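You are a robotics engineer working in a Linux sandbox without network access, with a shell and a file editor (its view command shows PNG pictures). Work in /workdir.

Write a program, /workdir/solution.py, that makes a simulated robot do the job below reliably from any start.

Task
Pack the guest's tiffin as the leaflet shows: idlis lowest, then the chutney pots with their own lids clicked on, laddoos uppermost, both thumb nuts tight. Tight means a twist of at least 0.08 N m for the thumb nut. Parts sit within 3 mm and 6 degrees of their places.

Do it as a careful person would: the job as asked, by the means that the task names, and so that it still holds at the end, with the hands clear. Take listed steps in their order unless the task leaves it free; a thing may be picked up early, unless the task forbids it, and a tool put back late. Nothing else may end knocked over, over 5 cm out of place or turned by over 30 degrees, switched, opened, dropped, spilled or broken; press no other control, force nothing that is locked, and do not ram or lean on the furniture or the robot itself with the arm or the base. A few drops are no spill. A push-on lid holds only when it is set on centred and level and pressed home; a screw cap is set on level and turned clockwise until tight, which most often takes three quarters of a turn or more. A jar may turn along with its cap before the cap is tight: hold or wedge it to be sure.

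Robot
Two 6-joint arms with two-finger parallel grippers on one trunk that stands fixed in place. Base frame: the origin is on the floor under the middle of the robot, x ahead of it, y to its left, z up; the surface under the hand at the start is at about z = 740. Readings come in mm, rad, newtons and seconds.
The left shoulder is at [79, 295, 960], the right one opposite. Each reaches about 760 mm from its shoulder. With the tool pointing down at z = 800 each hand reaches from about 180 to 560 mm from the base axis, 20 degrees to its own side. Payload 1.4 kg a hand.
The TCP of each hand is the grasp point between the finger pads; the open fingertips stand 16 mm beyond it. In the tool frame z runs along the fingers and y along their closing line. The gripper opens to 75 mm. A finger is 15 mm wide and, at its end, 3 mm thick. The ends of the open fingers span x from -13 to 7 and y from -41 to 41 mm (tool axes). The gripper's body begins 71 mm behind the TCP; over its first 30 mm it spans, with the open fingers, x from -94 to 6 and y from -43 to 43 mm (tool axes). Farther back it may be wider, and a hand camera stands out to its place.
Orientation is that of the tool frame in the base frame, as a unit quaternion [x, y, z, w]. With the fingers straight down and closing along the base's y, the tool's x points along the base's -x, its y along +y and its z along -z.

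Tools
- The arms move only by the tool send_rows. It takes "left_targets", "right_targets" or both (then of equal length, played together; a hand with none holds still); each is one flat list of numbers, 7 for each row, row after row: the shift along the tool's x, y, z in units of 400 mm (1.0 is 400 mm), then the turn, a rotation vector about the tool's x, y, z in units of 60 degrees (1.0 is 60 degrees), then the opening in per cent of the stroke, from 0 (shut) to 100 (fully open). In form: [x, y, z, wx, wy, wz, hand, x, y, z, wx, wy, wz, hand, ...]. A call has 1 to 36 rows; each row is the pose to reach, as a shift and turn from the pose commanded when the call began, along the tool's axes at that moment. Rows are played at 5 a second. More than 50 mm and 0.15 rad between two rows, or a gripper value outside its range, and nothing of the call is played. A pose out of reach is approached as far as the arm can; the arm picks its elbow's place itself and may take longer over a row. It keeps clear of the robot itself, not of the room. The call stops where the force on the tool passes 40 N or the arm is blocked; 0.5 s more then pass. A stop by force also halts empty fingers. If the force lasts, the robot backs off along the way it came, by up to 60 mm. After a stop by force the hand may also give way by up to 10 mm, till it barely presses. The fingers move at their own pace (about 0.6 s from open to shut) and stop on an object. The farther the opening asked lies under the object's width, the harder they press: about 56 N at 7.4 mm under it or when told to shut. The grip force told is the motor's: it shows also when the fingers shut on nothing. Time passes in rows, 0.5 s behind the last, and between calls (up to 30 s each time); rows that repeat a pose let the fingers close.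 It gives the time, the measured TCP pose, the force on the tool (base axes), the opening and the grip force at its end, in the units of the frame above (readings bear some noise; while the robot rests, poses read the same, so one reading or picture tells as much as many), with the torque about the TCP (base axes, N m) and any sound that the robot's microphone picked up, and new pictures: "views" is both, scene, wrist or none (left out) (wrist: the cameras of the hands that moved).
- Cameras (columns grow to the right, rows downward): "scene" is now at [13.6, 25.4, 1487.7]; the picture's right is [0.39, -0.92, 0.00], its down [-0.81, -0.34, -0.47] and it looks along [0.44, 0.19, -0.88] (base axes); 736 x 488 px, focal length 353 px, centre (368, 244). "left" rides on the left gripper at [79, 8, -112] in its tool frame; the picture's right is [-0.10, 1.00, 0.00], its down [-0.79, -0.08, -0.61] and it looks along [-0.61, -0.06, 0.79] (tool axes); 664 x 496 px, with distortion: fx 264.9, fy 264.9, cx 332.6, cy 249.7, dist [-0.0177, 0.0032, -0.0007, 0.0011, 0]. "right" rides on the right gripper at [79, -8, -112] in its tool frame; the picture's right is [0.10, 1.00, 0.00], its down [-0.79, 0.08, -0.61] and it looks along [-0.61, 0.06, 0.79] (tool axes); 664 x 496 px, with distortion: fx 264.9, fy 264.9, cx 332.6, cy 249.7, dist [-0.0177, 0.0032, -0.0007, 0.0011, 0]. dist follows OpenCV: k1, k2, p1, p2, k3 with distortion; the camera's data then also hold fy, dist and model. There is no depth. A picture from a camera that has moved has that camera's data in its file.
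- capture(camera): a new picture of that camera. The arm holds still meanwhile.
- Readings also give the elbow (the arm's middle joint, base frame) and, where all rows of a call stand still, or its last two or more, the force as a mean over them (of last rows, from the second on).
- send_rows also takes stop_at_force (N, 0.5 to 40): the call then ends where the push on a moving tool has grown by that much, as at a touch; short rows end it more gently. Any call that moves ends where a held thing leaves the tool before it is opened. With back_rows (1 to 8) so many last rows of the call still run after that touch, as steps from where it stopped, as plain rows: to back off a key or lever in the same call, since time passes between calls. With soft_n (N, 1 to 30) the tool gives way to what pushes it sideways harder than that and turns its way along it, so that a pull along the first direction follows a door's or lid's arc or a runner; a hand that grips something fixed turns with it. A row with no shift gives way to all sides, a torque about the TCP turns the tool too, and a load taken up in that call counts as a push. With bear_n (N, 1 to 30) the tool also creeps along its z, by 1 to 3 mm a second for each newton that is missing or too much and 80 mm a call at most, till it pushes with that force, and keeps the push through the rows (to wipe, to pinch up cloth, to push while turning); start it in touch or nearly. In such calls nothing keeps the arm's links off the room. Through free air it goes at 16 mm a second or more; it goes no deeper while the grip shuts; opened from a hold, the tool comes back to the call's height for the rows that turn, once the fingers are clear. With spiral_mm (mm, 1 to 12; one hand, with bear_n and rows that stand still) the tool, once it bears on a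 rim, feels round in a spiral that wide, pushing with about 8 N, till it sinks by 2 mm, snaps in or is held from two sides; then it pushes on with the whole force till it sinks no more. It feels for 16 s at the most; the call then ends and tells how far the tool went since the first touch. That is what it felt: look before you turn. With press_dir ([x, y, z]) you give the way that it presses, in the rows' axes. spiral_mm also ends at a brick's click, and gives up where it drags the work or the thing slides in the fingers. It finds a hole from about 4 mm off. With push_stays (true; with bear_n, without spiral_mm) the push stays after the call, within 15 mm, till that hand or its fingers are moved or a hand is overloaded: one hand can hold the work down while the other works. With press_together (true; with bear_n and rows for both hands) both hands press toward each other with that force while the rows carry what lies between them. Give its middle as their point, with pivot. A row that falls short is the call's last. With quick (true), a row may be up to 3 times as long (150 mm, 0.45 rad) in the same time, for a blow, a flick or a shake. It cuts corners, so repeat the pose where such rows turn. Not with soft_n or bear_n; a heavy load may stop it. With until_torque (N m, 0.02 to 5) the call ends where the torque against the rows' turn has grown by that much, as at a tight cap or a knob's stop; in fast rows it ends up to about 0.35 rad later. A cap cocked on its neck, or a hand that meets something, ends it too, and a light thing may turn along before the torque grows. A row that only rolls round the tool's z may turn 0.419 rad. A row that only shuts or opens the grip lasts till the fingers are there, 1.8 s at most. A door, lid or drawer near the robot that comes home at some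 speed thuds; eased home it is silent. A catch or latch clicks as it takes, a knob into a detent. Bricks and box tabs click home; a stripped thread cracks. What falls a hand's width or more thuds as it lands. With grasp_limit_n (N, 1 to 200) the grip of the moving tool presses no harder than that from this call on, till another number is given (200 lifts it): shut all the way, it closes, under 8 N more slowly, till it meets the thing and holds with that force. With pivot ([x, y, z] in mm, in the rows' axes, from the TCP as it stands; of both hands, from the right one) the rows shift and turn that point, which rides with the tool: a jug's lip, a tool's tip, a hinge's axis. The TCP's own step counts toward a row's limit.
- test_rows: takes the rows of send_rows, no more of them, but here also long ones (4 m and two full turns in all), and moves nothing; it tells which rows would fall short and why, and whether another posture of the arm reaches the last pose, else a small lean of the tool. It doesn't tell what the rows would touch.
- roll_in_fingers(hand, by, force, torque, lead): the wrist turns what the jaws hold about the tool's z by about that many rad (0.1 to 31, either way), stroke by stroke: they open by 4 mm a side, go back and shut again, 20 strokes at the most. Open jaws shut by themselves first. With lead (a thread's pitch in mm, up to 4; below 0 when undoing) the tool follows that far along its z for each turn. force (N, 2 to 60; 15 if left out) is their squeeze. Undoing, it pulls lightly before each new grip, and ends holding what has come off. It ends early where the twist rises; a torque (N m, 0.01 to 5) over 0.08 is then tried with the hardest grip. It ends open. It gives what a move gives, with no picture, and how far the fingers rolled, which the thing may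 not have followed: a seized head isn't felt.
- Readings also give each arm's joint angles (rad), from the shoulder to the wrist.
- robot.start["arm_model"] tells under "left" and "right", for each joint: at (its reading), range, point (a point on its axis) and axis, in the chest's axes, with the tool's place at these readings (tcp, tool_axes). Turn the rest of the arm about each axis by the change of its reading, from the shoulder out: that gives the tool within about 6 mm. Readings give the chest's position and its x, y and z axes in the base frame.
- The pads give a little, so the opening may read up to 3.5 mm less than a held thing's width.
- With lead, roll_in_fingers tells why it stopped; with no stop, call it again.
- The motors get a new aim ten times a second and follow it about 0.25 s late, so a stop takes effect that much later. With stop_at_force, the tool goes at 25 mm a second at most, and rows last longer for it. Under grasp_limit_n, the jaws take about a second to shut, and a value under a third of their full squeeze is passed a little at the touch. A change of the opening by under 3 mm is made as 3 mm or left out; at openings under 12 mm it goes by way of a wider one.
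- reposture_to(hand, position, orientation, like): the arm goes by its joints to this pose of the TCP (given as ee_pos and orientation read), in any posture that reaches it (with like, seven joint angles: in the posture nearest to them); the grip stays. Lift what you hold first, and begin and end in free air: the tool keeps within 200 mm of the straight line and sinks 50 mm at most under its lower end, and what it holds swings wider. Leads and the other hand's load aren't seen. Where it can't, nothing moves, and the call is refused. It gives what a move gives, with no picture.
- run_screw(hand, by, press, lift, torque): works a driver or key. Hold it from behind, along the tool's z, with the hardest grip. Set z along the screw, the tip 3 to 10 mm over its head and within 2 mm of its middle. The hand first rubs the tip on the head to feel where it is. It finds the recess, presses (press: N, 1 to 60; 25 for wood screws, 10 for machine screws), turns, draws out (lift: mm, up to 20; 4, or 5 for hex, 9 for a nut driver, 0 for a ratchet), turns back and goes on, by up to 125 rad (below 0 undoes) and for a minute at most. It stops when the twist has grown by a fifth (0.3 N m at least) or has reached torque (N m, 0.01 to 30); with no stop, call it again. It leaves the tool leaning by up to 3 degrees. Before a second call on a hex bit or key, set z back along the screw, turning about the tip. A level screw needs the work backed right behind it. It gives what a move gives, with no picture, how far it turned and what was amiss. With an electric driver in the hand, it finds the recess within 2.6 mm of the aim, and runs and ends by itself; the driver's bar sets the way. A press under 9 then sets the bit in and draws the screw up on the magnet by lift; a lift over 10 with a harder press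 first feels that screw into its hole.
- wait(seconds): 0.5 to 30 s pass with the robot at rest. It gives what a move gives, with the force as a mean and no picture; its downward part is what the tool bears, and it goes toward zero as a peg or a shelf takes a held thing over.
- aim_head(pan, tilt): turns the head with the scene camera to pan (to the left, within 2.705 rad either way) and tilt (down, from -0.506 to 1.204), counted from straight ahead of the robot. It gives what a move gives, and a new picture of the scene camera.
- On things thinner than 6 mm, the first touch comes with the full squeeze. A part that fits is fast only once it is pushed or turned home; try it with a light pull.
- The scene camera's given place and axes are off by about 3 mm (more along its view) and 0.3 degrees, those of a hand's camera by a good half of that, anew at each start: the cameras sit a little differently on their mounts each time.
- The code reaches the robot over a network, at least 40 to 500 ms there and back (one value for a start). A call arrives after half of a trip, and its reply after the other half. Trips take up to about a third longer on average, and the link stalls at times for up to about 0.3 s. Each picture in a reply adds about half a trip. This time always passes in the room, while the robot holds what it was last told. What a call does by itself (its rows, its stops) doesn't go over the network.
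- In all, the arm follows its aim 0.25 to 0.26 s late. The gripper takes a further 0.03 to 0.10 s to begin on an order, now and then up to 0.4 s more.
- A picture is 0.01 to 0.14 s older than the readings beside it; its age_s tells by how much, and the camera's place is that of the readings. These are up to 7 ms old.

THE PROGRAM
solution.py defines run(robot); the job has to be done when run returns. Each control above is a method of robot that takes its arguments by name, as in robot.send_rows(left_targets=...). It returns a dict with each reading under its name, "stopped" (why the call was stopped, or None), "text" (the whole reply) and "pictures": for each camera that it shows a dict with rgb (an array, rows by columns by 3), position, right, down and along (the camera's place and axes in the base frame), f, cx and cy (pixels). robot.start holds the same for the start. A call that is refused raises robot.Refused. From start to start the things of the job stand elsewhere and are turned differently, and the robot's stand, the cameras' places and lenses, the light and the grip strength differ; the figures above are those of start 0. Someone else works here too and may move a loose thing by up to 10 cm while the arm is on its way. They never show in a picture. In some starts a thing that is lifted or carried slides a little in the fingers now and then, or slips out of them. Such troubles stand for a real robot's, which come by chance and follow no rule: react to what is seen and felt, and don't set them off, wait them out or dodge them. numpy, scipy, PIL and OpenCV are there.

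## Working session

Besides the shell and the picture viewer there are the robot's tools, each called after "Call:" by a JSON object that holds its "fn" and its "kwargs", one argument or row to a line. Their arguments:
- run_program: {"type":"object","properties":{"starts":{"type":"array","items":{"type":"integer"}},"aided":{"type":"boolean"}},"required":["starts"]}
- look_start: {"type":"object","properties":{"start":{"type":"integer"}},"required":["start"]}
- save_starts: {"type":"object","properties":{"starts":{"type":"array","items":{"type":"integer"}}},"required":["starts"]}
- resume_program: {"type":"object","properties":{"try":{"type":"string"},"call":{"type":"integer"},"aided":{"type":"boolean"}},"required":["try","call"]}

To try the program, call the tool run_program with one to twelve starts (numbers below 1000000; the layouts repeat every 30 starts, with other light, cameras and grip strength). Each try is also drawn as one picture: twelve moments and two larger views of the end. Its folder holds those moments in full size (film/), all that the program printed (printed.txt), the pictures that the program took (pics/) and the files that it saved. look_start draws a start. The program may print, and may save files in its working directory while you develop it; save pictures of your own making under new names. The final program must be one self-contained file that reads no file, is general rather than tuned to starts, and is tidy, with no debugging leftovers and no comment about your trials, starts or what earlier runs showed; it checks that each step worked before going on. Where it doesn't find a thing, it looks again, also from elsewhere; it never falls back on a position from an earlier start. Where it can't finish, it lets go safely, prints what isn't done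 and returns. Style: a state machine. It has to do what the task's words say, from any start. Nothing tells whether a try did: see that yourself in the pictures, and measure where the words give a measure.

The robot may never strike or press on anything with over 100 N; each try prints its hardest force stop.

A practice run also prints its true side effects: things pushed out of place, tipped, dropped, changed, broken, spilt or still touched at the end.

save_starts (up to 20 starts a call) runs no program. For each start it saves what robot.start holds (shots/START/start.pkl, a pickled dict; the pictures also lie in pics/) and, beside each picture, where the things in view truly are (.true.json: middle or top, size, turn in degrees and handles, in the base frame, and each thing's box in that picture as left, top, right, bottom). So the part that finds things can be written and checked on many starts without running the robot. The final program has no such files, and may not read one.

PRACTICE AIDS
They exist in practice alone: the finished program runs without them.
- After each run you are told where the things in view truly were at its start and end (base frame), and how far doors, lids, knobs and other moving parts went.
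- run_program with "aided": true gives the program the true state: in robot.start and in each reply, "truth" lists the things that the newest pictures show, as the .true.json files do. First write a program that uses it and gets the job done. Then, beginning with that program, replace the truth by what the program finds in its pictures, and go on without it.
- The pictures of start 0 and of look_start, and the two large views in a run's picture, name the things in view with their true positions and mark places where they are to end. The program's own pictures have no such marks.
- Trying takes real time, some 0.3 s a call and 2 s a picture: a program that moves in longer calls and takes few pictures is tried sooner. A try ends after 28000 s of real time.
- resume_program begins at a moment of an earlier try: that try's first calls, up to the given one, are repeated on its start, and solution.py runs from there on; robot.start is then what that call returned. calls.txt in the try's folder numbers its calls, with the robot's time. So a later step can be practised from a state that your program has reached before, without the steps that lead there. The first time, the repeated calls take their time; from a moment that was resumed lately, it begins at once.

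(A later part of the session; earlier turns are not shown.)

```bash
cd /workdir && cat src/04_vision.py src/05_belief.py
```

```text
# ------------------------------------------------------------------ pictures

# For each colour: its hue (blueness + j greenness, relative to the table), how far that may be off,
# and the weights of red, green and blue that make it stand out from the table.
COLOURS = {"table": (0j, 0.06, None), "tray": (0.2 + 0.57j, 0.13, None), "dark": (None, None, (-0.1, -0.1, -0.1)),
           "steel": (0.29 - 0.03j, 0.11, (-1, 0, 1)), "white": (0.14 - 0.02j, 0.07, (0.45, 0, 0)),
           "orange": (-1.02 + 0.13j, 0.1, (0.4, 0, -0.4)), "brass": (-0.6 + 0.17j, 0.09, (0.5, 0, -0.5)),
           "salmon": (-0.66 - 0.25j, 0.07, (0.6, -0.6, 0)), "red": (-0.85 - 0.52j, 0.09, (0.6, -0.6, 0)),
           "olive": (-0.03 + 0.43j, 0.09, (-0.35, 0.7, -0.35)), "green": (0.3 + 0.6j, 0.09, (-0.35, 0.7, -0.35))}


def sample(image, uv):
    """Bilinear values of an image at points of any array shape."""
    flat = np.asarray(uv, np.float32).reshape(-1, 2)
    padded = np.resize(flat, (-(-len(flat) // 512), 512, 2))
    values = cv2.remap(image, padded, None, cv2.INTER_LINEAR, borderMode=cv2.BORDER_REPLICATE)
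    return values.reshape(-1, *image.shape[2:])[:len(flat)].reshape(uv.shape[:-1] + image.shape[2:])


def step_up(values, low, high):
    return np.clip((values - low) / (high - low), 0, 1)


class Picture:
    """One picture with its lens, its colours relative to the table's, and what the hand hides."""

    def __init__(self, data, white=None):
        self.rgb = np.asarray(data["rgb"], np.float32)
        self.focal = np.array([data["f"], data.get("fy", data["f"])], float)
        self.middle = np.array([data["cx"], data["cy"]], float)
        self.lens = np.array(data.get("dist", np.zeros(5)), float)
        axes = Rotation.from_matrix(np.c_[data["right"], data["down"], data["along"]])
        self.given = pose(axes.as_matrix(), data["position"])
        self.size = np.array(self.rgb.shape[1::-1])
        self.hidden = np.zeros(self.rgb.shape[:2], np.uint8)
        self.white = self.table_colour() if white is None else white
        self.colours = cv2.GaussianBlur(self.rgb, (0, 0), 0.7) / self.white.astype(np.float32)
        self.light = self.colours.mean(axis=2)
        self.contrasts = {}

    def project(self, points):
        """Pixels of points given in the camera's axes."""
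        depth = np.maximum(points[..., 2], 0.3 * norm(points))
        x, y = points[..., 0] / depth, points[..., 1] / depth
        k1, k2, p1, p2, k3 = self.lens
        r2 = x * x + y * y
        gain = 1 + r2 * (k1 + r2 * (k2 + r2 * k3))
        bent = np.stack([x * gain + 2 * p1 * x * y + p2 * (r2 + 2 * x * x),
                         y * gain + 2 * p2 * x * y + p1 * (r2 + 2 * y * y)], axis=-1)
        return bent * self.focal + self.middle

    def shows(self, uv):
        inside = np.all((uv > 3) & (uv < self.size - 4), axis=-1)
        return inside & (sample(self.hidden, uv) == 0)

    def hide(self, points, margin=4):
        """Marks the convex body around these points (camera axes) as hiding what is behind it."""
        hull = cv2.convexHull(np.round(self.project(points)).astype(np.int32))
        cv2.fillConvexPoly(self.hidden, hull, 255)
        cv2.polylines(self.hidden, [hull], True, 255, 2 * margin + 1)

    def hide_hand(self, tool, width):
        """Marks what the hand hides, given the tool's pose in the camera's axes."""
        for upper, lower in itertools.pairwise(FINGER[:, 0]):
            for side in (1, -1):
                slab = np.vstack([finger_section(upper, width), finger_section(lower, width)])
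                self.hide(carry(tool, slab * [1, side, 1]), 2)
        self.hide(carry(tool, list(itertools.product(*HAND_BOXES[0].T))))

    def table_colour(self):
        """The commonest colour where the table must be, scaled so that the table's light is 100."""
        x, y = np.meshgrid(np.arange(300, 700, 8.0), np.arange(-450, 550, 8.0))
        uv = self.project(carry(inverse(self.given), np.c_[x.ravel(), y.ravel(), np.full(x.size, TABLE_Z)]))
        seen = sample(cv2.GaussianBlur(self.rgb, (0, 0), 1.5), uv[self.shows(uv)])
        seen = seen[(seen.mean(axis=1) > 45) & (seen.max(axis=1) < 250)]
        hues = seen / seen.mean(axis=1, keepdims=True)
        hue, light = np.array([1.02, 1.03, 0.95]), 100.0
        for reach in (0.12, 0.08, 0.05, 0.04, 0.04):
            near = norm(hues - hue) < reach
            if near.sum() > 20:
                hue, light = np.median(hues[near], axis=0), np.median(seen[near].mean(axis=1))
        return hue * light / 100

    def contrast(self, colour):
        if colour not in self.contrasts:
            self.contrasts[colour] = self.colours @ np.array(COLOURS[colour][2], np.float32)
        return self.contrasts[colour]


def likeness(colours, colour):
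    """How far colours (relative to the table's) belong to a class, from 0 to 1."""
    r, g, b = np.moveaxis(colours, -1, 0)
    light = (r + g + b) / 3 + 3
    if colour == "dark":
        return step_up(light, 62, 48) * step_up(b - r, -6, 0)
    hue, (own, tolerance, _) = ((b - r) + 1j * (g - (r + b) / 2)) / light, COLOURS[colour]
    if abs(own) < 0.4:
        return step_up(np.abs(hue - own), 2 * tolerance, tolerance) * step_up(light, *((40, 60) if own else (8, 20)))
    off = (hue - own) * abs(own) / own      # sheen pales a strong colour more than it shifts it
    return step_up(np.hypot(0.4 * off.real, off.imag), 2 * tolerance, tolerance) * step_up(light, 8, 20)


def silhouette(picture, skin, placed):
    """Points of a convex body's edge as seen (part axes), their pixels and the outward normals there."""
    uv = picture.project(carry(placed, skin))
    corners = cv2.convexHull(uv.astype(np.float32), returnPoints=False)[:, 0]
    corners = np.r_[corners, corners[0]]
    length = np.r_[0, np.cumsum(norm(np.diff(uv[corners], axis=0)))]
    stations = np.linspace(0, length[-1], 48, endpoint=False)
    points = np.stack([np.interp(stations, length, column) for column in skin[corners].T], axis=1)
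    uv = picture.project(carry(placed, points))
    across = (np.roll(uv, -1, axis=0) - np.roll(uv, 1, axis=0))[:, ::-1] * [1, -1]
    across *= (np.sign(np.sum(across * (uv - uv.mean(axis=0)), axis=1)) / (norm(across) + 1e-9))[:, None]
    return points, uv, across


def contour(picture, kind, placed):
    """The same for any part: a flat one is known by the outline of its top face."""
    if kind.outline is None:
        return silhouette(picture, kind.skin, placed)
    points, normals, along = np.hsplit(kind.outline, 3)
    uv, ahead, out = (picture.project(carry(placed, p)) for p in (points, points + 0.2 * along, points + 0.2 * normals))
    across = (ahead - uv)[:, ::-1] * [1, -1]
    across *= (np.sign(np.sum(across * (out - uv), axis=1)) / (norm(across) + 1e-9))[:, None]
    return points, uv, across


def find_edges(picture, colour, uv, normals, reach):
    """For each contour point, the offset along its normal at which the colour ends, and if it is clear."""
    offsets = np.arange(-reach - 1, reach + 1.1, 0.5)
    line = uv[:, None] + offsets[:, None] * normals[:, None]
    aside = normals[:, None, ::-1] * [1, -1]
    profile = sum(sample(picture.contrast(colour), line + k * aside) for k in (-1, 0, 1)) / 3
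    drop = profile[:, :-2] - profile[:, 2:]
    offsets = offsets[1:-1]
    peaks = (drop[:, 1:-1] >= drop[:, :-2]) & (drop[:, 1:-1] >= drop[:, 2:])
    best = 1 + np.argmax(peaks * drop[:, 1:-1] * np.exp(-0.5 * (offsets[1:-1] / reach) ** 2), axis=1)
    rows = np.arange(len(uv))
    before, top, after = drop[rows, best - 1], drop[rows, best], drop[rows, best + 1]
    found = offsets[best] + 0.25 * np.clip((after - before) / (2 * top - before - after + 1e-6), -1, 1)
    return found, peaks[rows, best - 1] & (top > 0.6 + 0.02 * sample(picture.light, uv))


@dataclass
class Sighting:
    """A part's pose in a camera's axes.  For a twist t away from it the misfit is root @ t - pull."""
    kind: Kind
    placed: np.ndarray
    root: np.ndarray
    pull: np.ndarray
    seen: float         # share of the contour that was in view
    support: float      # share of that which the picture bears out
    fill: float         # how well the colour inside suits
    scatter: float      # px


def in_view(picture, kind, placed, visible):
    """The part of a contour that a picture shows, and what share that is."""
    points, uv, normals = contour(picture, kind, placed)
    shown = picture.shows(uv) & picture.shows(uv + 3 * normals)
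    if visible is not None:
        shown &= visible(carry(placed, points))
    return points[shown], uv[shown], normals[shown], shown.mean()


def seek(picture, contours, origin, slack, tries=300):
    """The twist about `origin`, of covariance `slack`, that lays contours best on the edges of their colours.

    Each contour is a colour, points in the camera's axes and their normals in the picture.
    """
    chance = np.random.default_rng(0)
    firmness, middle, scatter = np.linalg.inv(slack), np.zeros(6), slack
    for count in (3 * tries, tries, tries, tries, tries):
        twists = np.vstack([middle, chance.multivariate_normal(middle, scatter, count, method="eigh")])
        turns = Rotation.from_rotvec(twists[:, :3]).as_matrix().transpose(0, 2, 1)
        drops = []
        for colour, points, normals in contours:
            uv = picture.project((points - origin) @ turns + origin + twists[:, None, 3:])
            span = np.clip(0.3 * norm(uv.std(axis=0)).mean(), 1.5, 5.0) * normals
            drop = sample(picture.contrast(colour), uv - span) - sample(picture.contrast(colour), uv + span)
            drops.append(np.clip(drop / (sample(picture.light, uv) + 20), -0.12, 0.12) * picture.shows(uv))
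        score = np.hstack(drops).mean(axis=1) / 0.12 - 0.006 * np.sum(twists @ firmness * twists, axis=1)
        best = twists[np.argsort(-score)[:12]]
        middle, scatter = best[0], (best - best[0]).T @ (best - best[0]) / 12 + 0.1 * scatter
    return middle


def fit(picture, kind, guess, slack, visible=None):
    """Fits a part's contour to a picture, starting from its pose `guess` in the camera's axes.

    slack is the covariance of that guess as a twist; visible tells which points nothing hides.
    """
    if guess[2, 3] < 40:
        return None
    points, uv, normals, seen = in_view(picture, kind, guess, visible)
    if len(points) < 12:
        return None
    some = slice(None, None, 1 + len(points) // 50)
    start = seek(picture, [(kind.colour, carry(guess, points[some]), normals[some])], guess[:3, 3], slack, 150)
    placed, firmness = nudged(guess, start), np.linalg.inv(slack)
    for window, tolerance in ((4, 3.0), (3, 2.0), (2, 1.4), (2, 1.2)):
        points, uv, normals, seen = in_view(picture, kind, placed, visible)
        if len(points) < 12:
            return None
        offsets, clear = find_edges(picture, kind.colour, uv, normals, window)
        at = carry(placed, points)
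        slopes = np.stack([np.sum((picture.project(at + 0.1 * e) - uv) * normals, axis=1) / 0.1
                           for e in np.eye(3)], axis=1)
        turns = np.cross(at - placed[:3, 3], slopes)
        if kind.outline is None:
            turns -= np.outer(turns @ placed[:3, 2], placed[:3, 2])
        J = np.c_[turns, slopes, np.ones(len(at))]
        prior = np.pad(firmness, (0, 1))
        prior[6, 6] = 1 / 0.3 ** 2
        back = np.r_[twist_between(placed, guess), 0]
        step = np.zeros(7)
        for limit in (2 * tolerance, 1.4 * tolerance, tolerance):
            weights = clear * np.clip(1 - ((offsets - J @ step) / limit) ** 2, 0, 1) ** 2 / 0.5 ** 2
            step = np.linalg.solve(J.T @ (J * weights[:, None]) + prior, J.T @ (weights * offsets) + prior @ back)
        placed = nudged(placed, step[:6])
    misfit = offsets - J[:, :6] @ step[:6] - np.clip(step[6], -0.5, 0.5)
    good = clear & (np.abs(misfit) < 0.9)
    if good.sum() < 10:
        return None
    # Errors that all points share (blur, a slightly wrong model) bound what a contour can tell.
    shared = np.c_[0.3 * J[:, 6], 0.15 * normals, 0.5 * DEG * J[:, :3], 0.15 * J[:, 3:6]]
    root_weights = np.sqrt(weights)[:, None]
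    A, B = np.c_[J[:, :6], offsets - J[:, :6] @ step[:6]] * root_weights, shared * root_weights
    normal = A.T @ A - A.T @ B @ np.linalg.solve(B.T @ B + np.eye(B.shape[1]), B.T @ A)
    values, vectors = np.linalg.eigh(normal[:6, :6])
    keep = values > 1e-3
    root = (vectors[:, keep] * np.sqrt(values[keep])).T
    pull = vectors[:, keep].T @ normal[:6, 6] / np.sqrt(values[keep])
    fill = likeness(sample(picture.colours, uv - 2 * normals), kind.colour).mean()
    return Sighting(kind, placed, root, pull, seen, good.mean(), fill, np.sqrt(np.mean(misfit[good] ** 2)))


# The table's plan, in square cells.
CELL = 2.5
PLAN = np.dstack(np.meshgrid(np.arange(140, 860, CELL), np.arange(-600, 820, CELL), indexing="ij"))


def cells(xy):
    """Column and row in the plan."""
    return (xy - PLAN[0, 0])[..., ::-1] / CELL


def plan_view(picture, lens, z):
    """The picture's colours laid out on a level plane, and where that is in view."""
    uv = picture.project(carry(inverse(lens), np.dstack([PLAN, np.full(PLAN.shape[:2], z)])))
    return sample(picture.colours, uv), picture.shows(uv)


def square(size):
    return np.ones((2 * int(size / CELL / 2) + 1,) * 2, np.uint8)


def footprint(kind, placed, xy, margin=0.0):
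    """Which of these places a part covers, seen from above."""
    return np.any([norm(xy - carry(placed, [x, 0, 0])[:2]) < radius + margin for x, _, radius, *_ in kind.drums], axis=0)


@functools.cache
def stencil(kind, yaw):
    """Weighs the inside of a part's edge against its surroundings."""
    span = CELL * np.arange(-int(kind.radius / CELL) - 7, int(kind.radius / CELL) + 8)
    xy, placed = np.dstack(np.meshgrid(span, span, indexing="ij")), pose(rot_z(yaw), np.zeros(3))
    inner, outer = (footprint(kind, placed, xy, high) & ~footprint(kind, placed, xy, low)
                    for low, high in ((-12, -1.5), (4, 11)))
    return (inner / inner.sum() - outer / outer.sum()).astype(np.float32)


def candidates(picture, lens, kind):
    """Poses on the table at which a picture looks like a kind of part, best first."""
    colours, shown = plan_view(picture, lens, kind.floor + kind.face)
    like = np.where(shown, likeness(colours, kind.colour), 0.25).astype(np.float32)
    yaws = np.arange(0, 180, 10) * DEG if kind.skin is None else [0.0]
    scores = np.array([cv2.filter2D(like, -1, stencil(kind, yaw)) for yaw in yaws])
    best = scores.max(axis=0) * shown
    for _ in range(kind.count + 5):
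        at = np.unravel_index(np.argmax(best), best.shape)
        if best[at] < 0.35:
            return
        yield pose(rot_z(yaws[np.argmax(scores[:, at[0], at[1]])]), [*PLAN[at], kind.floor])
        cv2.circle(best, (int(at[1]), int(at[0])), int((15 + kind.radius) / CELL), 0, -1)


def lies_free(picture, kind, placed):
    """How far a part at this pose has table or tray all round it, from 0 to 1."""
    _, uv, normals = silhouette(picture, kind.skin if kind.outline is None else kind.outline[:, :3], placed)
    ring = uv + (2 + 5 * picture.focal[0] / placed[2, 3]) * normals
    around = sample(picture.colours, ring)
    ground = np.max([likeness(around, "table"), likeness(around, "tray"), 0.7 * likeness(around, "dark")], axis=0)
    return np.where(picture.shows(ring), ground * (1 - likeness(around, kind.colour)), 0.6).mean()


def merit(picture, sighting):
    """How sure it is, from 0 to 1, that a sighting shows a loose part of its kind."""
    kind, placed = sighting.kind, sighting.placed
    sure = sighting.support * step_up(sighting.fill, 0.1, 0.6) * step_up(lies_free(picture, kind, placed), 0.35, 0.7)
    if kind in (FRAME, LID):
        points = np.vstack([arc(0, kind.face + 2, radius, spacing=radius / 2)[:, :3] for radius in (4, 40)])
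        middle, rest = np.split(sample(picture.light, picture.project(carry(placed, points))), 2)
        knob = step_up(np.median(middle) / (np.median(rest) + 1), 0.9, 0.7)
        sure *= min(1.0, 1.15 * knob) if kind is LID else 1 - knob
    return sure * step_up(sighting.seen, 0.45, 0.8)
# ------------------------------------------------------------------ estimation

class Belief:
    """A Kalman filter's joint covariance.  The estimates themselves live in their owners."""

    def __init__(self):
        self.P = np.zeros((0, 0))
        self.owners = []

    def enrol(self, owner, sigmas):
        start = len(self.P)
        owner.slot = slice(start, start + len(sigmas))
        self.P = np.pad(self.P, (0, len(sigmas)))
        self.owners.append(owner)
        self.loosen(owner, sigmas)

    def loosen(self, owner, sigmas):
        self.P[owner.slot, owner.slot] += np.diag(np.square(sigmas))

    def fade(self, owner, kept, sigmas):
        """Keeps only a share of what is known about an error that wanders."""
        self.P[owner.slot] *= kept
        self.P[:, owner.slot] *= kept
        self.loosen(owner, np.sqrt(1 - kept ** 2) * np.asarray(sigmas))

    def redefine(self, owner, slopes):
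        """Makes an owner's error the given linear function of all errors."""
        self.P[owner.slot] = slopes @ self.P
        self.P[:, owner.slot] = self.P @ slopes.T

    def surprises(self, measures):
        """For each measure (slopes, misfit), how badly it agrees with the belief and all the others."""
        H, misfit = np.vstack([m[0] for m in measures]), np.concatenate([m[1] for m in measures])
        weight = np.linalg.inv(H @ self.P @ H.T + np.eye(len(H)))
        pull, ends = weight @ misfit, np.cumsum([0] + [len(m[1]) for m in measures])
        return [pull[a:b] @ np.linalg.solve(weight[a:b, a:b], pull[a:b]) for a, b in zip(ends, ends[1:])]

    def update(self, measure):
        """Takes in a measurement of unit noise; measure() gives its slopes and misfit as things stand."""
        taken = np.zeros(len(self.P))
        for _ in range(3):
            H, misfit = measure()
            gain = np.linalg.solve(H @ self.P @ H.T + np.eye(len(H)), H @ self.P).T
            step = gain @ (misfit + H @ taken) - taken
            for owner in self.owners:
                owner.correct(step[owner.slot])
            taken += step
            if np.abs(step).max() < 0.5:
                break
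        self.P -= gain @ H @ self.P
        self.P = (self.P + self.P.T) / 2


def spread(tilt, yaw, side, height):
    """Standard deviations of a twist, from degrees and mm."""
    return np.array([tilt * DEG, tilt * DEG, yaw * DEG, side, side, height])


class Body:
    """A rigid body whose pose on its parent (or in the room) is uncertain."""

    def __init__(self, belief, parent, local, sigmas):
        self.belief, self.parent, self.local = belief, parent, local
        belief.enrol(self, sigmas)

    def correct(self, step):
        self.local = nudged(self.local, step)

    def pose(self):
        return self.local if self.parent is None else self.parent.pose() @ self.local

    def slopes(self):
        """How this body's twist in the room depends on all errors."""
        if self.parent is None:
            J, axes = np.zeros((6, len(self.belief.P))), np.eye(6)
        else:
            above = self.parent.pose()
            J, axes = lever(above[:3, :3] @ self.local[:3, 3]) @ self.parent.slopes(), in_axes(above)
        J[:, self.slot] += axes
        return J

    def seen_from(self, other):
        """This body's pose in the axes of another, and the slopes of that."""
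        mine = self.pose()
        if other is None:
            return mine, self.slopes()
        theirs = other.pose()
        J = self.slopes() - lever(mine[:3, 3] - theirs[:3, 3]) @ other.slopes()
        return inverse(theirs) @ mine, in_axes(theirs).T @ J

    def doubt(self, other=None):
        """Standard deviations of this body's twist in the axes of another."""
        J = self.seen_from(other)[1]
        return np.sqrt(np.sum(J @ self.belief.P * J, axis=1))

    def pass_to(self, parent, sigmas):
        """Rides on another parent from now on; the change may have shifted it."""
        self.local, J = self.seen_from(parent)
        self.parent = parent
        self.belief.redefine(self, J)
        self.belief.loosen(self, sigmas)

    def reset(self, parent, local, sigmas):
        self.parent, self.local = parent, local
        self.belief.fade(self, 0.0, sigmas)

    def loosen(self, sigmas, pivot):
        """Allows for a turn about a point (parent's axes), and for a shift."""
        root = lever(self.local[:3, 3] - pivot) * sigmas
        self.belief.P[self.slot, self.slot] += root @ root.T


class Linkage:
    """Tells where an arm's tool truly is: its joints are off their zeros, sag and have play.

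    The errors are six joint offsets, the sag of three joints, the swivel's play, and the base's lean and shift.
    """

    PLAY = 0.12 * DEG
    USUAL = np.r_[np.array([0, 0, 0, 0, 0, 0, 0.38, 0.95, 0, 0.1, 0, -0.7]) * DEG, 0, 0, 1]
    SIGMAS = np.r_[np.array([0.35, 0.4, 0.4, 2.8, 2.1, 2.4, 0.12, 0.3, 0.4, 0.03, 0.2, 0.4]) * DEG, 3.5, 4.0, 2.0]

    def __init__(self, belief, chain):
        self.belief, self.chain = belief, chain
        self.errors = self.USUAL
        self.q, self.reading, self.flank, self.memo = chain.at, chain.tool, 0.0, None
        belief.enrol(self, self.SIGMAS)

    def correct(self, step):
        self.errors, self.memo = self.errors + step, None

    def read(self, q, reading):
        swing = self.chain.angles(reading)[0] - self.chain.angles(self.reading)[0]
        self.flank = np.clip(self.flank - swing / self.PLAY, -1, 1)
        self.q, self.reading, self.memo = q, reading, None

    def bent(self, q, reading):
        """The true pose for a reading, and how its twist depends on the errors."""
        nominal, points, axes = self.chain.frames(q)
        loads = np.sum(np.cross(carry(nominal, GRIPPER_MIDDLE) - points, -UP) * axes, axis=1) / 300
        at_joints, at_base = np.zeros((2, 6, len(self.errors)))
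        at_joints[:, :10] = np.c_[np.eye(6), np.diag(loads)[:, [1, 3, 4]], np.eye(6)[0] * self.flank]
        at_base[[0, 1, 3, 4, 5], 10:] = np.eye(5)
        at_joints[0, 4], at_base[3, 3] = 0.28, 250.0    # the readings make up for most of the way that the wrist strays
        true, points, axes = self.chain.frames(q + at_joints @ self.errors)
        true, base = true @ inverse(nominal) @ reading, pose(np.eye(3), self.chain.base)
        turning = np.c_[axes, np.cross(axes, true[:3, 3] - points)].T
        J = turning @ at_joints + lever(true[:3, 3] - self.chain.base) @ at_base
        return nudged(base, at_base @ self.errors) @ inverse(base) @ true, J

    def reading_for(self, true):
        """What the arm must read for its tool to be truly at this pose."""
        reading = true
        for _ in range(3):
            q = self.chain.solve(reading)
            if np.isnan(q).any():
                break
            reading = reading @ inverse(self.bent(q, reading)[0]) @ true
        return reading

    def pose(self):
        self.memo = self.memo or self.bent(self.q, self.reading)
        return self.memo[0]

    def slopes(self):
        self.pose()
        J = np.zeros((6, len(self.belief.P)))
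        J[:, self.slot] = self.memo[1]
        return J
```

```bash
cd /workdir && cat src/06_world.py
```

```text
# ------------------------------------------------------------------ the table and what is on it

LYING = spread(0.1, 10, 15, 0.2)
WANDER = spread(0.09, 0.09, 0.35, 0.35)
TRUSTED, SURE, AT_ODDS = 0.55, 0.75, 30.0


class Thing(Body):
    def __init__(self, belief, kind):
        super().__init__(belief, None, np.eye(4), LYING)
        self.kind = kind
        self.doubted = False    # it was not seen where it should have been

    @property
    def held(self):
        return self.parent is not None and not isinstance(self.parent, Thing)

    @property
    def loose(self):
        return self.parent is None

    def hides(self, eye, points):
        """Which of these points (base frame) this thing covers for an eye above them."""
        back = inverse(self.pose())
        points, rays = carry(back, points), carry(back, eye) - carry(back, points)
        rays /= norm(rays)[:, None]
        z, climb = points[:, 2], rays[:, 2]
        hidden = np.zeros(len(points), bool)
        for x, bore, radius, low, high, rounding in self.kind.drums:
            start, flat = points[:, :2] - [x, 0], rays[:, :2]
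            a, b = np.sum(flat * flat, axis=1) + 1e-9, np.sum(start * flat, axis=1)
            room = b * b - a * (np.sum(start * start, axis=1) - (radius + 0.7 - 0.15 * rounding) ** 2)
            near, far = ((-b + sign * np.sqrt(np.maximum(room, 0))) / a for sign in (-1, 1))
            entry = np.where((norm(start) < bore) & (z > low), far, np.maximum(near, 4))
            hidden |= (room > 0) & (far > 4) & (z + entry * climb < high - 0.2 * rounding) & (z + far * climb > low)
        return hidden


def opened(mask, size):
    """What remains of a region of the plan when all that is narrower than `size` is taken away."""
    return cv2.morphologyEx(mask.astype(np.uint8), cv2.MORPH_OPEN, square(size)) > 0


def distance_to(mask):
    """The distance from a region of the plan, negative within it."""
    outside, inside = (cv2.distanceTransform(m.astype(np.uint8), cv2.DIST_L2, 5) for m in (~mask, mask))
    return np.clip(CELL * (outside - inside), -200, 200)


def hull_of(xy):
    mask = np.zeros(PLAN.shape[:2], np.uint8)
    if len(xy):
        cv2.fillConvexPoly(mask, cv2.convexHull(np.round(cells(xy)).astype(np.int32)), 1)
    return mask > 0


class Room:
    """The fixed things on and around the table, as the head sees them.

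    Large pale things (walls, leaflets) count as tall and may lean away; others count as low.
    """

    def __init__(self):
        self.bare, self.green, self.pale = np.zeros((3, *PLAN.shape[:2]), bool)
        self.tall, self.low, self.tray = np.full((3, *PLAN.shape[:2]), 200, np.float32)
        self.front, self.eye = PLAN[0, 0, 0], None

    def take_in(self, picture, lens):
        colours, shown = plan_view(picture, lens, TABLE_Z + 5)
        self.bare |= shown & (likeness(colours, "table") > 0.5) & (colours.mean(axis=2) > 40)
        self.green |= shown & (likeness(colours, "tray") > 0.5)
        self.pale |= shown & (colours[..., 2] > 1.07 * colours[..., 0]) & (colours.mean(axis=2) > 60)
        self.eye = lens[:3, 3]

    def work_out(self, things):
        """Makes the maps of distances, leaving out what the known things hide."""
        for thing in things:
            for solid in [solid for solid in thing.kind.drums if solid[2] > ROD_RADIUS]:
                points = carry(thing.pose(), skin_of([solid], 8.0))
                shadow = self.eye + (points - self.eye) * (self.eye[2] - TABLE_Z) / (self.eye[2] - points[:, 2:])
                self.bare |= hull_of(np.vstack([points, shadow])[:, :2])
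        _, labels, stats, _ = cv2.connectedComponentsWithStats(opened(self.green, 8).astype(np.uint8))
        tray = hull_of(PLAN[(labels > 0) & (stats[labels, cv2.CC_STAT_AREA] * CELL ** 2 > 8000)])
        solid = ~opened(self.bare, 22) & (distance_to(tray) > 12)
        share = (~solid).mean(axis=1)
        first = np.argmax(share > 0.6 * share.max())
        solid[:first + 8] = opened(solid, 60)[first + 8]
        solid = opened(solid, 20)
        tall = opened(solid & ~opened(~self.pale, 70), 110)
        self.front = PLAN[first, 0, 0]
        self.tall, self.low, self.tray = distance_to(tall), distance_to(solid), distance_to(tray)

    def gaps(self, points):
        """How far points are from the robot's stand, from the fixed things and from the tray's rim."""
        x, y, z = points.T
        height, at = z - TABLE_Z, cells(points[:, :2])
        return np.minimum.reduce([np.maximum(x - 150, z - 925), x - 90,
                                  sample(self.tall, cells(np.c_[x - 0.6 * height, y])) + 8,
                                  np.maximum(sample(self.low, at) + 0.3 * height, height - 110),
                                  np.maximum(np.abs(sample(self.tray, at) + 4) - 4, height - 10)])

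    def free(self, points):
        """How far within the bare table these places lie."""
        at = cells(points[..., :2])
        return np.minimum.reduce([points[..., 0] - self.front, sample(self.low, at), sample(self.tray, at)])


def adrift(camera):
    """Whether too little is known of a camera's axes to look for each thing by itself."""
    return norm(camera.doubt()[:3]) > 1.2 * DEG


class World:
    """All that is known of the things, and the means to learn more from a picture."""

    def __init__(self):
        self.belief = Belief()
        self.things = []
        self.missing = [Thing(self.belief, kind) for kind in KINDS for _ in range(kind.count)]
        self.room = Room()

    def of_kind(self, kind):
        return [thing for thing in self.things if thing.kind is kind]

    def lose(self, thing):
        self.things.remove(thing)
        self.missing.append(thing)
        thing.reset(None, thing.pose(), LYING)

    def measure(self, camera, body, sighting):
        placed, J = body.seen_from(camera)
        return sighting.root @ J, sighting.pull - sighting.root @ twist_between(sighting.placed, placed)

    def take_in(self, camera, pairs):
        """Updates the belief with pairs of a body and its sighting."""
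        def measure():
            slopes, misfits = zip(*(self.measure(camera, *pair) for pair in pairs))
            return np.vstack(slopes), np.concatenate(misfits)
        if pairs:
            self.belief.update(measure)

    def in_plain_view(self, camera, kind, placed, things):
        """A test for points (camera axes) of a part at this pose: that none of these things covers them."""
        lens = camera.pose()
        way = placed[:3, 3] - lens[:3, 3]
        between = [other for other in things if norm(np.cross(other.pose()[:3, 3] - lens[:3, 3], way)) / norm(way)
                   < other.kind.radius + kind.radius + other.kind.height + kind.height]

        def visible(points):
            points = carry(lens, points)
            return ~np.any([np.zeros(len(points), bool)] + [other.hides(lens[:3, 3], points) for other in between], axis=0)
        return visible

    def uncovered(self, camera, thing):
        others = [other for other in self.things if other is not thing or thing.kind.skin is None]
        return self.in_plain_view(camera, thing.kind, thing.pose(), others)

    def slack(self, camera, thing, leeway):
        """A thing's pose in a camera's axes, and generously how far it may be off."""
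        placed, J = thing.seen_from(camera)
        root = in_axes(inverse(camera.pose())) * leeway
        return placed, 2 * J @ self.belief.P @ J.T + root @ root.T

    def orient(self, picture, camera):
        """Finds how a camera that is not yet calibrated looks at the known things."""
        contours = []
        for thing in self.things:
            placed = thing.seen_from(camera)[0]
            if 60 < placed[2, 3] and norm(placed[:3, 3]) < 520:
                points, _, normals, seen = in_view(picture, thing.kind, placed, None)
                some = slice(None, None, 1 + len(points) // 24)
                if seen > 0.5:
                    contours.append((thing.kind.colour, carry(placed, points[some]), normals[some]))
        if contours:
            J = in_axes(camera.pose()).T @ camera.slopes()
            return seek(picture, contours, np.zeros(3), 1.5 * J @ self.belief.P @ J.T, 700)
        return np.zeros(6)

    def follow(self, picture, camera, leeway=spread(0.3, 0.5, 1.0, 1.0)):
        """Refines all things that a picture shows; gives the sightings that agree with each other."""
        lost_bearings = adrift(camera)
        turned_by = nudged(np.eye(4), self.orient(picture, camera)) if lost_bearings else np.eye(4)
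        found, expected = {}, []
        for thing in self.things:
            placed, slack = self.slack(camera, thing, leeway)
            if lost_bearings:
                placed, slack = turned_by @ placed, np.diag(spread(1.5, 1.5, 5, 5) ** 2)
            visible = None if lost_bearings else self.uncovered(camera, thing)
            sighting = fit(picture, thing.kind, placed, slack, visible)
            if sighting and sighting.support > TRUSTED and sighting.seen > 0.25 and sighting.fill > 0.25:
                found[thing] = sighting
            elif placed[2, 3] > 40 and in_view(picture, thing.kind, placed, visible)[3] > 0.7:
                expected.append(thing)
        while found:
            surprises = self.belief.surprises([self.measure(camera, *pair) for pair in found.items()])
            if max(surprises) < AT_ODDS:
                break
            expected.append(list(found)[np.argmax(surprises)])
            del found[expected[-1]]
        if lost_bearings and len(found) < max(3, len(expected)):
            return {}
        self.take_in(camera, list(found.items()))
        for thing in [*found, *expected]:
            thing.doubted = thing not in found
        return found

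    def discover(self, picture, camera, wanted, least=SURE):
        """Looks all over a picture for things that are missing or are not where they were."""
        lens, wanted, found = camera.pose(), list(wanted), {}
        root = in_axes(inverse(lens)) * spread(0.4, 8, 5, 3)

        def lying_at(placed):
            return [thing for thing in self.things if not thing.held and footprint(thing.kind, thing.pose(), placed[:2, 3], 5)]

        others = [thing for thing in self.things if thing not in wanted]
        sightings = []
        for kind in [kind for kind in KINDS if any(thing.kind is kind for thing in wanted)]:
            for placed in candidates(picture, lens, kind):
                if not set(lying_at(placed)) & set(others) and lies_free(picture, kind, inverse(lens) @ placed) > 0.4:
                    sightings.append(fit(picture, kind, inverse(lens) @ placed, root @ root.T,
                                         self.in_plain_view(camera, kind, placed, others)))
        for sighting in sorted(filter(None, sightings), key=lambda s: -merit(picture, s)):
            placed = lens @ sighting.placed
            placed = pose(rot_z(yaw_of(placed)), [*placed[:2, 3], sighting.kind.floor])
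            ofkind = [thing for thing in wanted if thing.kind is sighting.kind]
            if merit(picture, sighting) < least or not ofkind or not set(lying_at(placed)) <= set(wanted):
                continue
            thing = min(ofkind, key=lambda t: 150.0 if t in self.missing else norm(t.pose()[:3, 3] - placed[:3, 3]))
            for other in lying_at(placed):
                self.lose(other)
            if thing in self.missing:
                self.missing.remove(thing)
                self.things.append(thing)
            wanted.remove(thing)
            thing.reset(None, placed, LYING)
            thing.doubted, found[thing] = False, sighting
            self.take_in(camera, [(thing, sighting)])
        return found

    def unaccounted(self):
        return self.missing + [thing for thing in self.things if thing.doubted and thing.loose]


class Hand:
    """The estimate of where one gripper and its camera truly are."""

    def __init__(self, world, start, side):
        self.world, self.side = world, side
        self.chain = Chain(start, side)
        self.linkage = Linkage(world.belief, self.chain)
        self.tool = Body(world.belief, self.linkage, np.eye(4), WANDER)
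        mount = inverse(self.chain.tool) @ Picture(start["pictures"][side], np.ones(3)).given
        self.camera = Body(world.belief, self.tool, mount, spread(0.2, 0.2, 1.6, 1.6))
        self.width, self.whites = STROKE, []

    @property
    def calibrated(self):
        return not adrift(self.camera)

    def read(self, reply):
        reading = pose(Rotation.from_quat(reply[self.side + "_orientation"]).as_matrix(), reply[self.side + "_ee_pos"])
        moved = twist_between(self.linkage.reading, reading)
        way = norm(moved[3:]) + 200 * norm(moved[:3])
        self.width = reply[self.side + "_width"]
        if way > 0.6:
            self.linkage.read(np.array(reply[self.side + "_joint angles"])[Chain.MOVING], reading)
            kept = 0.93 * np.exp(-way / 200)
            self.tool.local = blend(np.eye(4), self.tool.local, kept)
            self.world.belief.fade(self.tool, kept, WANDER)

    def picture(self, reply):
        """The hand camera's picture; its first pictures, from high above, tell the table's colour."""
        if len(self.whites) < 5:
            self.whites.append(Picture(reply["pictures"][self.side]).white)
        picture = Picture(reply["pictures"][self.side], np.median(self.whites, axis=0))
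        picture.hide_hand(inverse(self.camera.local), self.width)
        return picture

    def find_fingers(self, picture):
        """Learns how the camera sits from the outline of the fully open fingers."""
        sighting = fit(picture, FINGERS, inverse(self.camera.local), np.diag(spread(0.2, 0.2, 2, 2) ** 2))
        if sighting and sighting.support > 0.7:
            self.world.take_in(self.camera, [(self.tool, sighting)])


class Head:
    def __init__(self, world):
        self.world = world
        self.neck = Body(world.belief, None, np.eye(4), np.zeros(6))
        self.camera = Body(world.belief, self.neck, np.eye(4), spread(0.3, 0.3, 2.5, 4.0))

    def picture(self, reply):
        picture = Picture(reply["pictures"]["scene"])
        self.neck.reset(None, picture.given, spread(0.05, 0.05, 0.5, 0.5))
        return picture
```

```bash
cd /workdir && cat src/07_planning.py src/08_arm.py
```

```text
# ------------------------------------------------------------------ planning

LEEWAY = 0.05           # rad that joints keep from their limits
PITCHES = np.array([0, 8, 16, 24, 32, 39, 45]) * DEG
HOVER = 45.0            # way of the fingers from the first look to the grasp
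ELBOW_ROOM = 30.0       # that the frame keeps from other things


@dataclass
class Grip:
    """How a kind of part is taken."""
    height: float       # of the pinch above the part's foot
    depth: float        # of the fingertips below the pinch
    width: float        # of the part between the fingers
    gap: float          # how much wider the fingers come
    force: float
    give: float = 0.0   # how far it may be set down out of level and still settle


GRIPS = {FRAME: Grip(ROD_TOP - 28, 12, 6, 24, 200), TIN: Grip(TIN_TOP - 12, 12, 3, 20, 200),
         LID: Grip(KNOB_TOP - 8, 7, 2 * KNOB_RADIUS, 18, 50), HANDLE: Grip(GRIP_Z, 9, 2 * GRIP_RADIUS, 18, 50),
         IDLI: Grip(10.5, 4.5, 40, 12, 4, 17 * DEG), LADDOO: Grip(16, 4.5, 32, 12, 4, 9 * DEG),
         NUT: Grip(8, 5, 23, 14, 25), **{pot: Grip(21, 6, 36, 14, 14) for pot in POTS},
         **{cap: Grip(6.5, 4.5, 40, 14, 14) for cap in CAPS}}


def pinch_point(pitch, depth):
    """The point between the fingers that lies so far above their lowest corner."""
    middle = FINGER_X - 7.0 + 2.5 * pitch
    return np.array([middle, 0, FINGER_END - (depth - (FINGER_X - middle) * np.sin(pitch)) / np.cos(pitch)])


def grasps(kind):
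    """Tool poses in a part's axes, by family; those of a family differ only by the part's symmetry."""
    grip = GRIPS[kind]
    if kind is TIN:
        holds = [((TIN_RADIUS - 2) * heading(a), a + side * 90 * DEG)
                 for a in np.arange(60, 121, 10) * DEG for side in (1, -1)]
    elif kind is FRAME:
        holds = [(ROD_X * heading(0), side * a) for a in np.arange(70, 111, 20) * DEG for side in (1, -1)]
    else:
        holds = [(np.zeros(3), yaw) for yaw in (np.arange(0, 180, 15) * DEG if kind is LID else [0.0])]
    families = []
    for (point, yaw), pitch in itertools.product(holds, PITCHES):
        R = tool_axes(yaw, pitch)
        families.append(symmetries(kind) @ pose(R, point + grip.height * UP - R @ pinch_point(pitch, grip.depth)))
    return np.array(families)


def symmetries(kind):
    return np.array([pose(rot_z(a), np.zeros(3)) for a in np.arange(0, 360, 180 if kind.skin is None else 10) * DEG])


def pinch_of(kind, grasp):
    """The point of a part (its own axes) at which a grasp pinches it."""
    return carry(grasp, pinch_point(pitch_of(grasp), GRIPS[kind].depth))


def pitch_of(tool):
    return np.arccos(np.clip(-tool[..., 2, 2], -1, 1))


def backed_off(tool, way):
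    return shifted(tool, -way * tool[:3, 2])


class Clutter:
    """All that a hand has to stay clear of."""

    FAR = 25.0

    def __init__(self, world, without=()):
        self.room = world.room
        drums = []
        for thing in world.things:
            if thing not in without and not thing.held:
                for x, bore, radius, low, high, rounding in thing.kind.drums:
                    foot = carry(thing.pose(), [x, 0, 0])
                    drums.append([*foot[:2], bore, radius, foot[2] + low, foot[2] + high, rounding])
        self.drums = np.array(drums).reshape(-1, 7)

    def gap(self, points, table=TABLE_Z):
        """The least distance from these points to anything."""
        least = min(self.FAR, points[:, 2].min() - table, self.room.gaps(points).min())
        points = points[points[:, 2] < self.drums[:, 5].max(initial=0) + self.FAR]
        if not len(points):
            return least
        low, high = points.min(axis=0) - self.FAR, points.max(axis=0) + self.FAR
        reach = self.drums[:, 3:4]
        near = np.all((self.drums[:, :2] + reach > low[:2]) & (self.drums[:, :2] - reach < high[:2]), axis=1)
        for x, y, bore, radius, foot, top, rounding in self.drums[near & (self.drums[:, 5] > low[2])]:
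            px, py, pz = points[points[:, 2] < top + least].T
            if len(px):
                r = np.hypot(px - x, py - y)
                side = np.maximum(r - radius, bore - r) + rounding
                up = np.maximum(pz - top, foot - pz) + rounding
                outside = np.hypot(np.maximum(side, 0), np.maximum(up, 0))
                least = min(least, (outside + np.minimum(np.maximum(side, up), 0)).min() - rounding)
        return least

    def gap_along(self, poses, points, table=TABLE_Z, enough=-np.inf):
        least = self.FAR
        for T in poses:
            least = min(least, self.gap(carry(T, points), table))
            if least < enough:
                break
        return least


def straight(start, end, spacing):
    twist = twist_between(start, end)
    count = int(max(norm(twist[3:]), 100 * norm(twist[:3])) / spacing) + 1
    return np.array([nudged(start, twist * k / count) for k in range(count + 1)])


def strain(hand, poses):
    """The cost of working near the arm's limits at these poses; endless beyond them."""
    leeway = hand.chain.leeway(hand.chain.solve(poses) - hand.linkage.errors[:6]).min(axis=0)
    return np.where(leeway > LEEWAY, 3 * np.clip(1 - leeway / 0.25, 0, 1) ** 2, np.inf)


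def crowding(gap):
    """The cost of passing something at this distance."""
    return np.inf if gap < -1.5 else 12 * np.exp(-gap / 2.5)


def cheapest(costs, extra):
    """The least of costs[i] + extra(i) with its index; extra is dear to work out and never negative."""
    best = (np.inf, None)
    for i in np.argsort(costs):
        if costs[i] >= best[0] - 0.2:
            break
        best = min(best, (costs[i] + extra(i), i), key=lambda pair: pair[0])
    return best


def best_pick(hand, clutter, kind, tools):
    """Of these tool poses, the best to come in to and to lift a part from: cost and index."""
    hovers = tools.copy()
    hovers[:, :3, 3] += 10 * UP - HOVER * tools[:, :3, 2]
    points = hand_points(GRIPS[kind].width + GRIPS[kind].gap)
    return cheapest(strain(hand, np.array([tools, hovers])), lambda i: crowding(
        clutter.gap_along(straight(tools[i], hovers[i], 12), points, TABLE_Z - 8, -1.5)))


def best_place(hand, clutter, kind, tools, rise, extra=0.0):
    """Of these tool poses, the best to come straight down to from `rise` above: cost and index."""
    tops = tools.copy()
    tops[:, 2, 3] += rise
    points = hand_points(GRIPS[kind].width + 5)
    return cheapest(strain(hand, np.array([tools, tops])) + extra, lambda i: crowding(
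        clutter.gap_along(straight(tools[i], tops[i], 10), points, TABLE_Z - 8, -1.5)))


def rise_over(clutter, place):
    """How far over its place a part must be to be clear of all around it."""
    near = norm(clutter.drums[:, :2] - place[:2, 3]) - clutter.drums[:, 3] < 100
    return max(clutter.drums[near, 5].max(initial=TABLE_Z) + 14 - place[2, 3], 30.0)


def leanings(kind):
    """Turns about the closing line by which a part may be set down out of level."""
    give = GRIPS[kind].give
    return np.unique(np.clip(np.array([0, 8.5, 17, -8.5, -17]) * DEG, -give, give))


def leaned(tools, lean, pinch):
    """Tool poses turned about the closing line through a point (tool axes)."""
    R = rot([0, -lean, 0])
    return tools @ pose(R, pinch - R @ pinch)


def plan_place(hand, clutter, kind, place, in_hand):
    """Cost and the part's pose for setting it down at `place` as it sits in the hand."""
    level = place @ symmetries(kind) @ inverse(in_hand)
    pinch = carry(in_hand, GRIPS[kind].height * UP)
    tools = np.concatenate([leaned(level, lean, pinch) for lean in leanings(kind)])
    extra = np.repeat(np.abs(leanings(kind)) / (5 * DEG), len(level))
    cost, index = best_place(hand, clutter, kind, tools, rise_over(clutter, place), extra)
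    return cost, None if index is None else tools[index] @ in_hand


def plan_transfer(hand, world, thing, place):
    """Cost and grasp (tool pose in the thing's axes) for bringing a thing to a place."""
    kind, before, after = thing.kind, Clutter(world), Clutter(world, without=[thing])
    families, chosen = grasps(kind), {}

    def both_ends_cost(i):
        cost, index = best_pick(hand, before, kind, thing.pose() @ families[i])
        if index is None:
            return np.inf
        chosen[i] = families[i][index]
        return cost + plan_place(hand, after, kind, place, inverse(chosen[i]))[0]

    cost, best = cheapest(pitch_of(families[:, 0]) / (20 * DEG), both_ends_cost)
    return cost, chosen.get(best) if np.isfinite(cost) else None


def lifted(hand, T, height):
    """T raised to a height, and drawn toward the shoulder as far as the arm's reach demands."""
    inward = np.r_[hand.chain.base[:2] - T[:2, 3], 0]
    poses = np.array([shifted(T, max(height - T[2, 3], 0) * UP + share * inward) for share in np.arange(0, 0.6, 0.02)])
    reached = np.isfinite(strain(hand, poses[None]))
    return poses[np.argmax(reached)] if reached.any() else None


def swing(hand, start, end, spacing=12.0):
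    """The tool's way between two poses when all joints turn evenly."""
    first, last = hand.chain.solve(np.array([start, end]))
    count = int(max(norm(end[:3, 3] - start[:3, 3]), 150 * np.abs(last - first).max()) / spacing) + 1
    return np.array([start] + [hand.chain.forward(first + (last - first) * k / count) for k in range(1, count)] + [end])


def plan_route(hand, clutter, start, goal, points):
    """Legs from start to goal, as low as they are clear; None if there is no way."""
    ends = min(clutter.gap(carry(T, points)) for T in (start, goal))
    best, best_gap = None, min(ends, 3.0) - 2.0
    for height in (0, 830, 870, 910, 950, 985, 1020, 1060):
        stops = [start, lifted(hand, start, height), lifted(hand, goal, height), goal]
        if any(stop is None for stop in stops) or np.isnan(hand.chain.solve(np.array(stops))).any():
            continue
        legs = [straight(*stops[:2], 12.0), swing(hand, *stops[1:3]), straight(*stops[2:], 12.0)]
        gap = min(clutter.gap_along(legs[1], points, enough=best_gap) - 8,
                  *(clutter.gap_along(leg[1:-1], points) + max(0, 10 - ends) for leg in legs[::2]))
        if gap > best_gap:
            best, best_gap = legs, gap
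        if gap >= 9:
            break
    return best


def table_spots(xs, ys, yaws):
    return np.array([pose(rot_z(yaw), [x, y, TABLE_Z]) for x in xs for y in ys for yaw in yaws])


def spot_gaps(world, thing, spots):
    """For each spot, how far a thing set down there lies within the bare table, and from each other thing."""
    rim = thing.kind.bulk[thing.kind.bulk[:, 2] == 0]
    points = rim @ spots[:, :3, :3].transpose(0, 2, 1) + spots[:, None, :3, 3]
    gaps = {}
    for other in world.things:
        if other is not thing and not other.held:
            gaps[other] = np.min([norm(spots[:, :2, 3] + x * spots[:, :2, 0] - carry(other.pose(), [at, 0, 0])[:2]) - radius - reach
                                  for x, _, radius, *_ in thing.kind.drums for at, _, reach, *_ in other.kind.drums], axis=0)
    return world.room.free(points).min(axis=1), gaps


def remoteness(hands, spots):
    """The cost of working at these spots with all of these hands."""
    way = np.max([norm(spots[:, :2, 3] - hand.chain.base[:2]) for hand in hands], axis=0)
    return np.maximum(way - 400, 0) / 12 + np.maximum(310 - spots[:, 0, 3], 0) / 8


def plan_stand(world, hands, frame):
    """Where the frame is to stand so that both hands reach all of it, and the things in the way there."""
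    spots = np.concatenate([[frame.pose()], table_spots(range(270, 460, 10), range(-120, 180, 10), np.arange(0, 180, 15) * DEG)])
    free, gaps = spot_gaps(world, frame, spots)
    cost = remoteness(hands, spots) + 1e3 * (free < 6) + 0.5 * np.abs(np.cos(np.arctan2(spots[:, 1, 0], spots[:, 0, 0])))
    cost[1:] += 2
    for other, gap in gaps.items():
        fixed = other.kind.floor > TABLE_Z or other.kind is TIN
        cost += np.where(gap < ELBOW_ROOM, 1e3 if fixed else 5.0, 3 * np.clip((65 - gap) / (65 - ELBOW_ROOM), 0, 1) ** 2)
    best = np.argmin(cost)
    return spots[best], [other for other, gap in gaps.items() if gap[best] < ELBOW_ROOM]


def plan_aside(world, hands, thing, stand):
    """Free spots, best first, where these hands can take a thing up again with the fingers straight down."""
    spots = table_spots(range(250, 560, 15), range(-420, 430, 15), np.arange(0, 180, 45 if thing.kind.skin is None else 180) * DEG)
    free, gaps = spot_gaps(world, thing, spots)
    gap = np.min([*gaps.values(), norm(spots[:, :2, 3] - stand[:2, 3]) - FRAME.radius - thing.kind.radius - 25], axis=0)
    cost = remoteness(hands, spots) + 1e3 * (free < 10) + 1e3 * (gap < 20) + np.maximum(55 - gap, 0) / 6
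    return [spots[i] for i in np.argsort(cost)[:40:8] if cost[i] < 1e3]


# ------------------------------------------------------------------ moving

class Setback(Exception):
    """A step did not go as planned."""


class Arm(Hand):
    """Moves one hand to true poses, and keeps the estimate up to date while it does."""

    MOST_ROWS = 36
    STIFFNESS = np.array([80, 80, 80, 10, 10, 10]) * 1e3    # of the joints, N mm per rad

    def __init__(self, robot, world, side):
        super().__init__(world, robot.start, side)
        self.robot, self.reply = robot, robot.start
        self.command = self.chain.tool
        self.opening = STROKE
        self.load = None
        self.parked = False

    def pose(self):
        return self.tool.pose()

    def take(self, reply):
        self.reply = reply
        self.read(reply)
        if reply["stopped"] or "out of reach" in reply["text"]:
            self.command = self.linkage.reading
        return reply

    def play(self, commands, openings=None, **options):
        """Sends commanded poses as rows, up to the first stop."""
        self.parked = False
        openings = [self.opening] * len(commands) if openings is None else openings
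        for first in range(0, len(commands), self.MOST_ROWS):
            rows, origin = [], inverse(self.command)
            for command, opening in list(zip(commands, openings))[first:first + self.MOST_ROWS]:
                step = origin @ command
                rows += [*step[:3, 3] / 400, *rotvec(step[:3, :3]) / (60 * DEG), 100 * opening / STROKE]
                self.command, self.opening = command, opening
            reply = self.take(self.robot.send_rows(**{self.side + "_targets": [float(v) for v in rows]}, **options))
            if reply["stopped"]:
                break
        return self.reply

    def reading_for(self, true):
        return self.linkage.reading_for(true @ inverse(self.tool.local))

    def travel(self, legs, stride=28.0, lead=0.0, **options):
        """Follows legs of true poses, easing in and out of each; `lead` keeps that share of the present lag."""
        ahead = twist_between(self.linkage.reading, self.command)
        commands = []
        for leg in legs:
            steps = np.array([twist_between(a, b) for a, b in itertools.pairwise(leg)])
            way = np.r_[0, np.cumsum(np.maximum(norm(steps[:, 3:]), 300 * norm(steps[:, :3])))]
            if way[-1] < 0.5:
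                continue
            count = int(way[-1] / stride + 2.5)
            speeds = np.minimum(np.minimum(np.arange(count), np.arange(count)[::-1]) + 1, 3)
            for station in np.interp(np.cumsum(speeds) / speeds.sum() * way[-1], way, np.arange(len(leg))):
                index = min(int(station), len(leg) - 2)
                true = nudged(leg[index], steps[index] * (station - index))
                commands.append(nudged(self.reading_for(true), lead * ahead))
        return self.play(commands + commands[-1:], **options) if commands else self.reply

    def slide(self, goal, stride=6.0, **options):
        """Goes straight and slowly to a pose nearby."""
        return self.travel([straight(self.pose(), goal, 10.0)], stride, lead=0.7, **options)

    def miss(self, goal, marks):
        """How far points on the tool lie from where they would at the goal, sideways counting most."""
        return norm((carry(self.pose(), marks) - carry(goal, marks)) * [1, 1, 0.5]).max()

    def settle(self, goal, marks, tolerance=0.5, tries=5):
        """Works off the lag of the soft joints."""
        for _ in range(tries):
            if self.miss(goal, marks) < tolerance:
                break
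            twist = 0.7 * twist_between(self.pose(), goal)
            twist *= min(1.0, 6.0 / max(norm(twist[3:]), 100 * norm(twist[:3])))
            self.play([nudged(self.command, twist * share) for share in (0.5, 1.0, 1.0)])
        return self.miss(goal, marks)

    def points(self):
        """Points all over the hand and what it holds."""
        points = hand_points(round(max(self.width, self.opening)))
        return points if self.load is None else np.vstack([points, carry(self.load.local, self.load.kind.bulk)])

    def go(self, goal):
        """Goes to a pose by a way that is clear of everything."""
        legs = plan_route(self, Clutter(self.world), self.pose(), goal, self.points())
        if legs is None:
            raise Setback("no clear way for the %s hand" % self.side)
        if self.travel(legs)["stopped"]:
            raise Setback("the %s hand was stopped: %s" % (self.side, self.reply["stopped"]))

    def set_fingers(self, opening, force=200, rows=2):
        return self.play([self.command] * rows, [float(np.clip(opening, 0, STROKE))] * rows, grasp_limit_n=force)

    def bearing(self, start, force):
        """The command that makes the soft joints bear down with a force where `start` holds them."""
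        q = self.chain.solve(start)
        _, points, axes = self.chain.frames(q)
        tips = carry(start, [0, 0, FINGER_END])
        return self.chain.forward(q + np.sum(np.cross(tips - points, -force * UP) * axes, axis=1) / self.STIFFNESS)

    def look(self, least=SURE):
        """Takes a picture and learns from it; gives the things that it shows."""
        picture = self.picture(self.play([self.command], views="wrist"))
        found = self.world.follow(picture, self.camera)
        if self.calibrated:
            found.update(self.world.discover(picture, self.camera, self.world.unaccounted(), least))
        return found

    def park(self):
        """Goes high up, out of the other arm's way and the head's view."""
        if not self.parked:
            self.go(pose(tool_axes(0, 80 * DEG), self.chain.base * [1, 1, 0] + [330, 0, 1270]))
            self.parked = True
```

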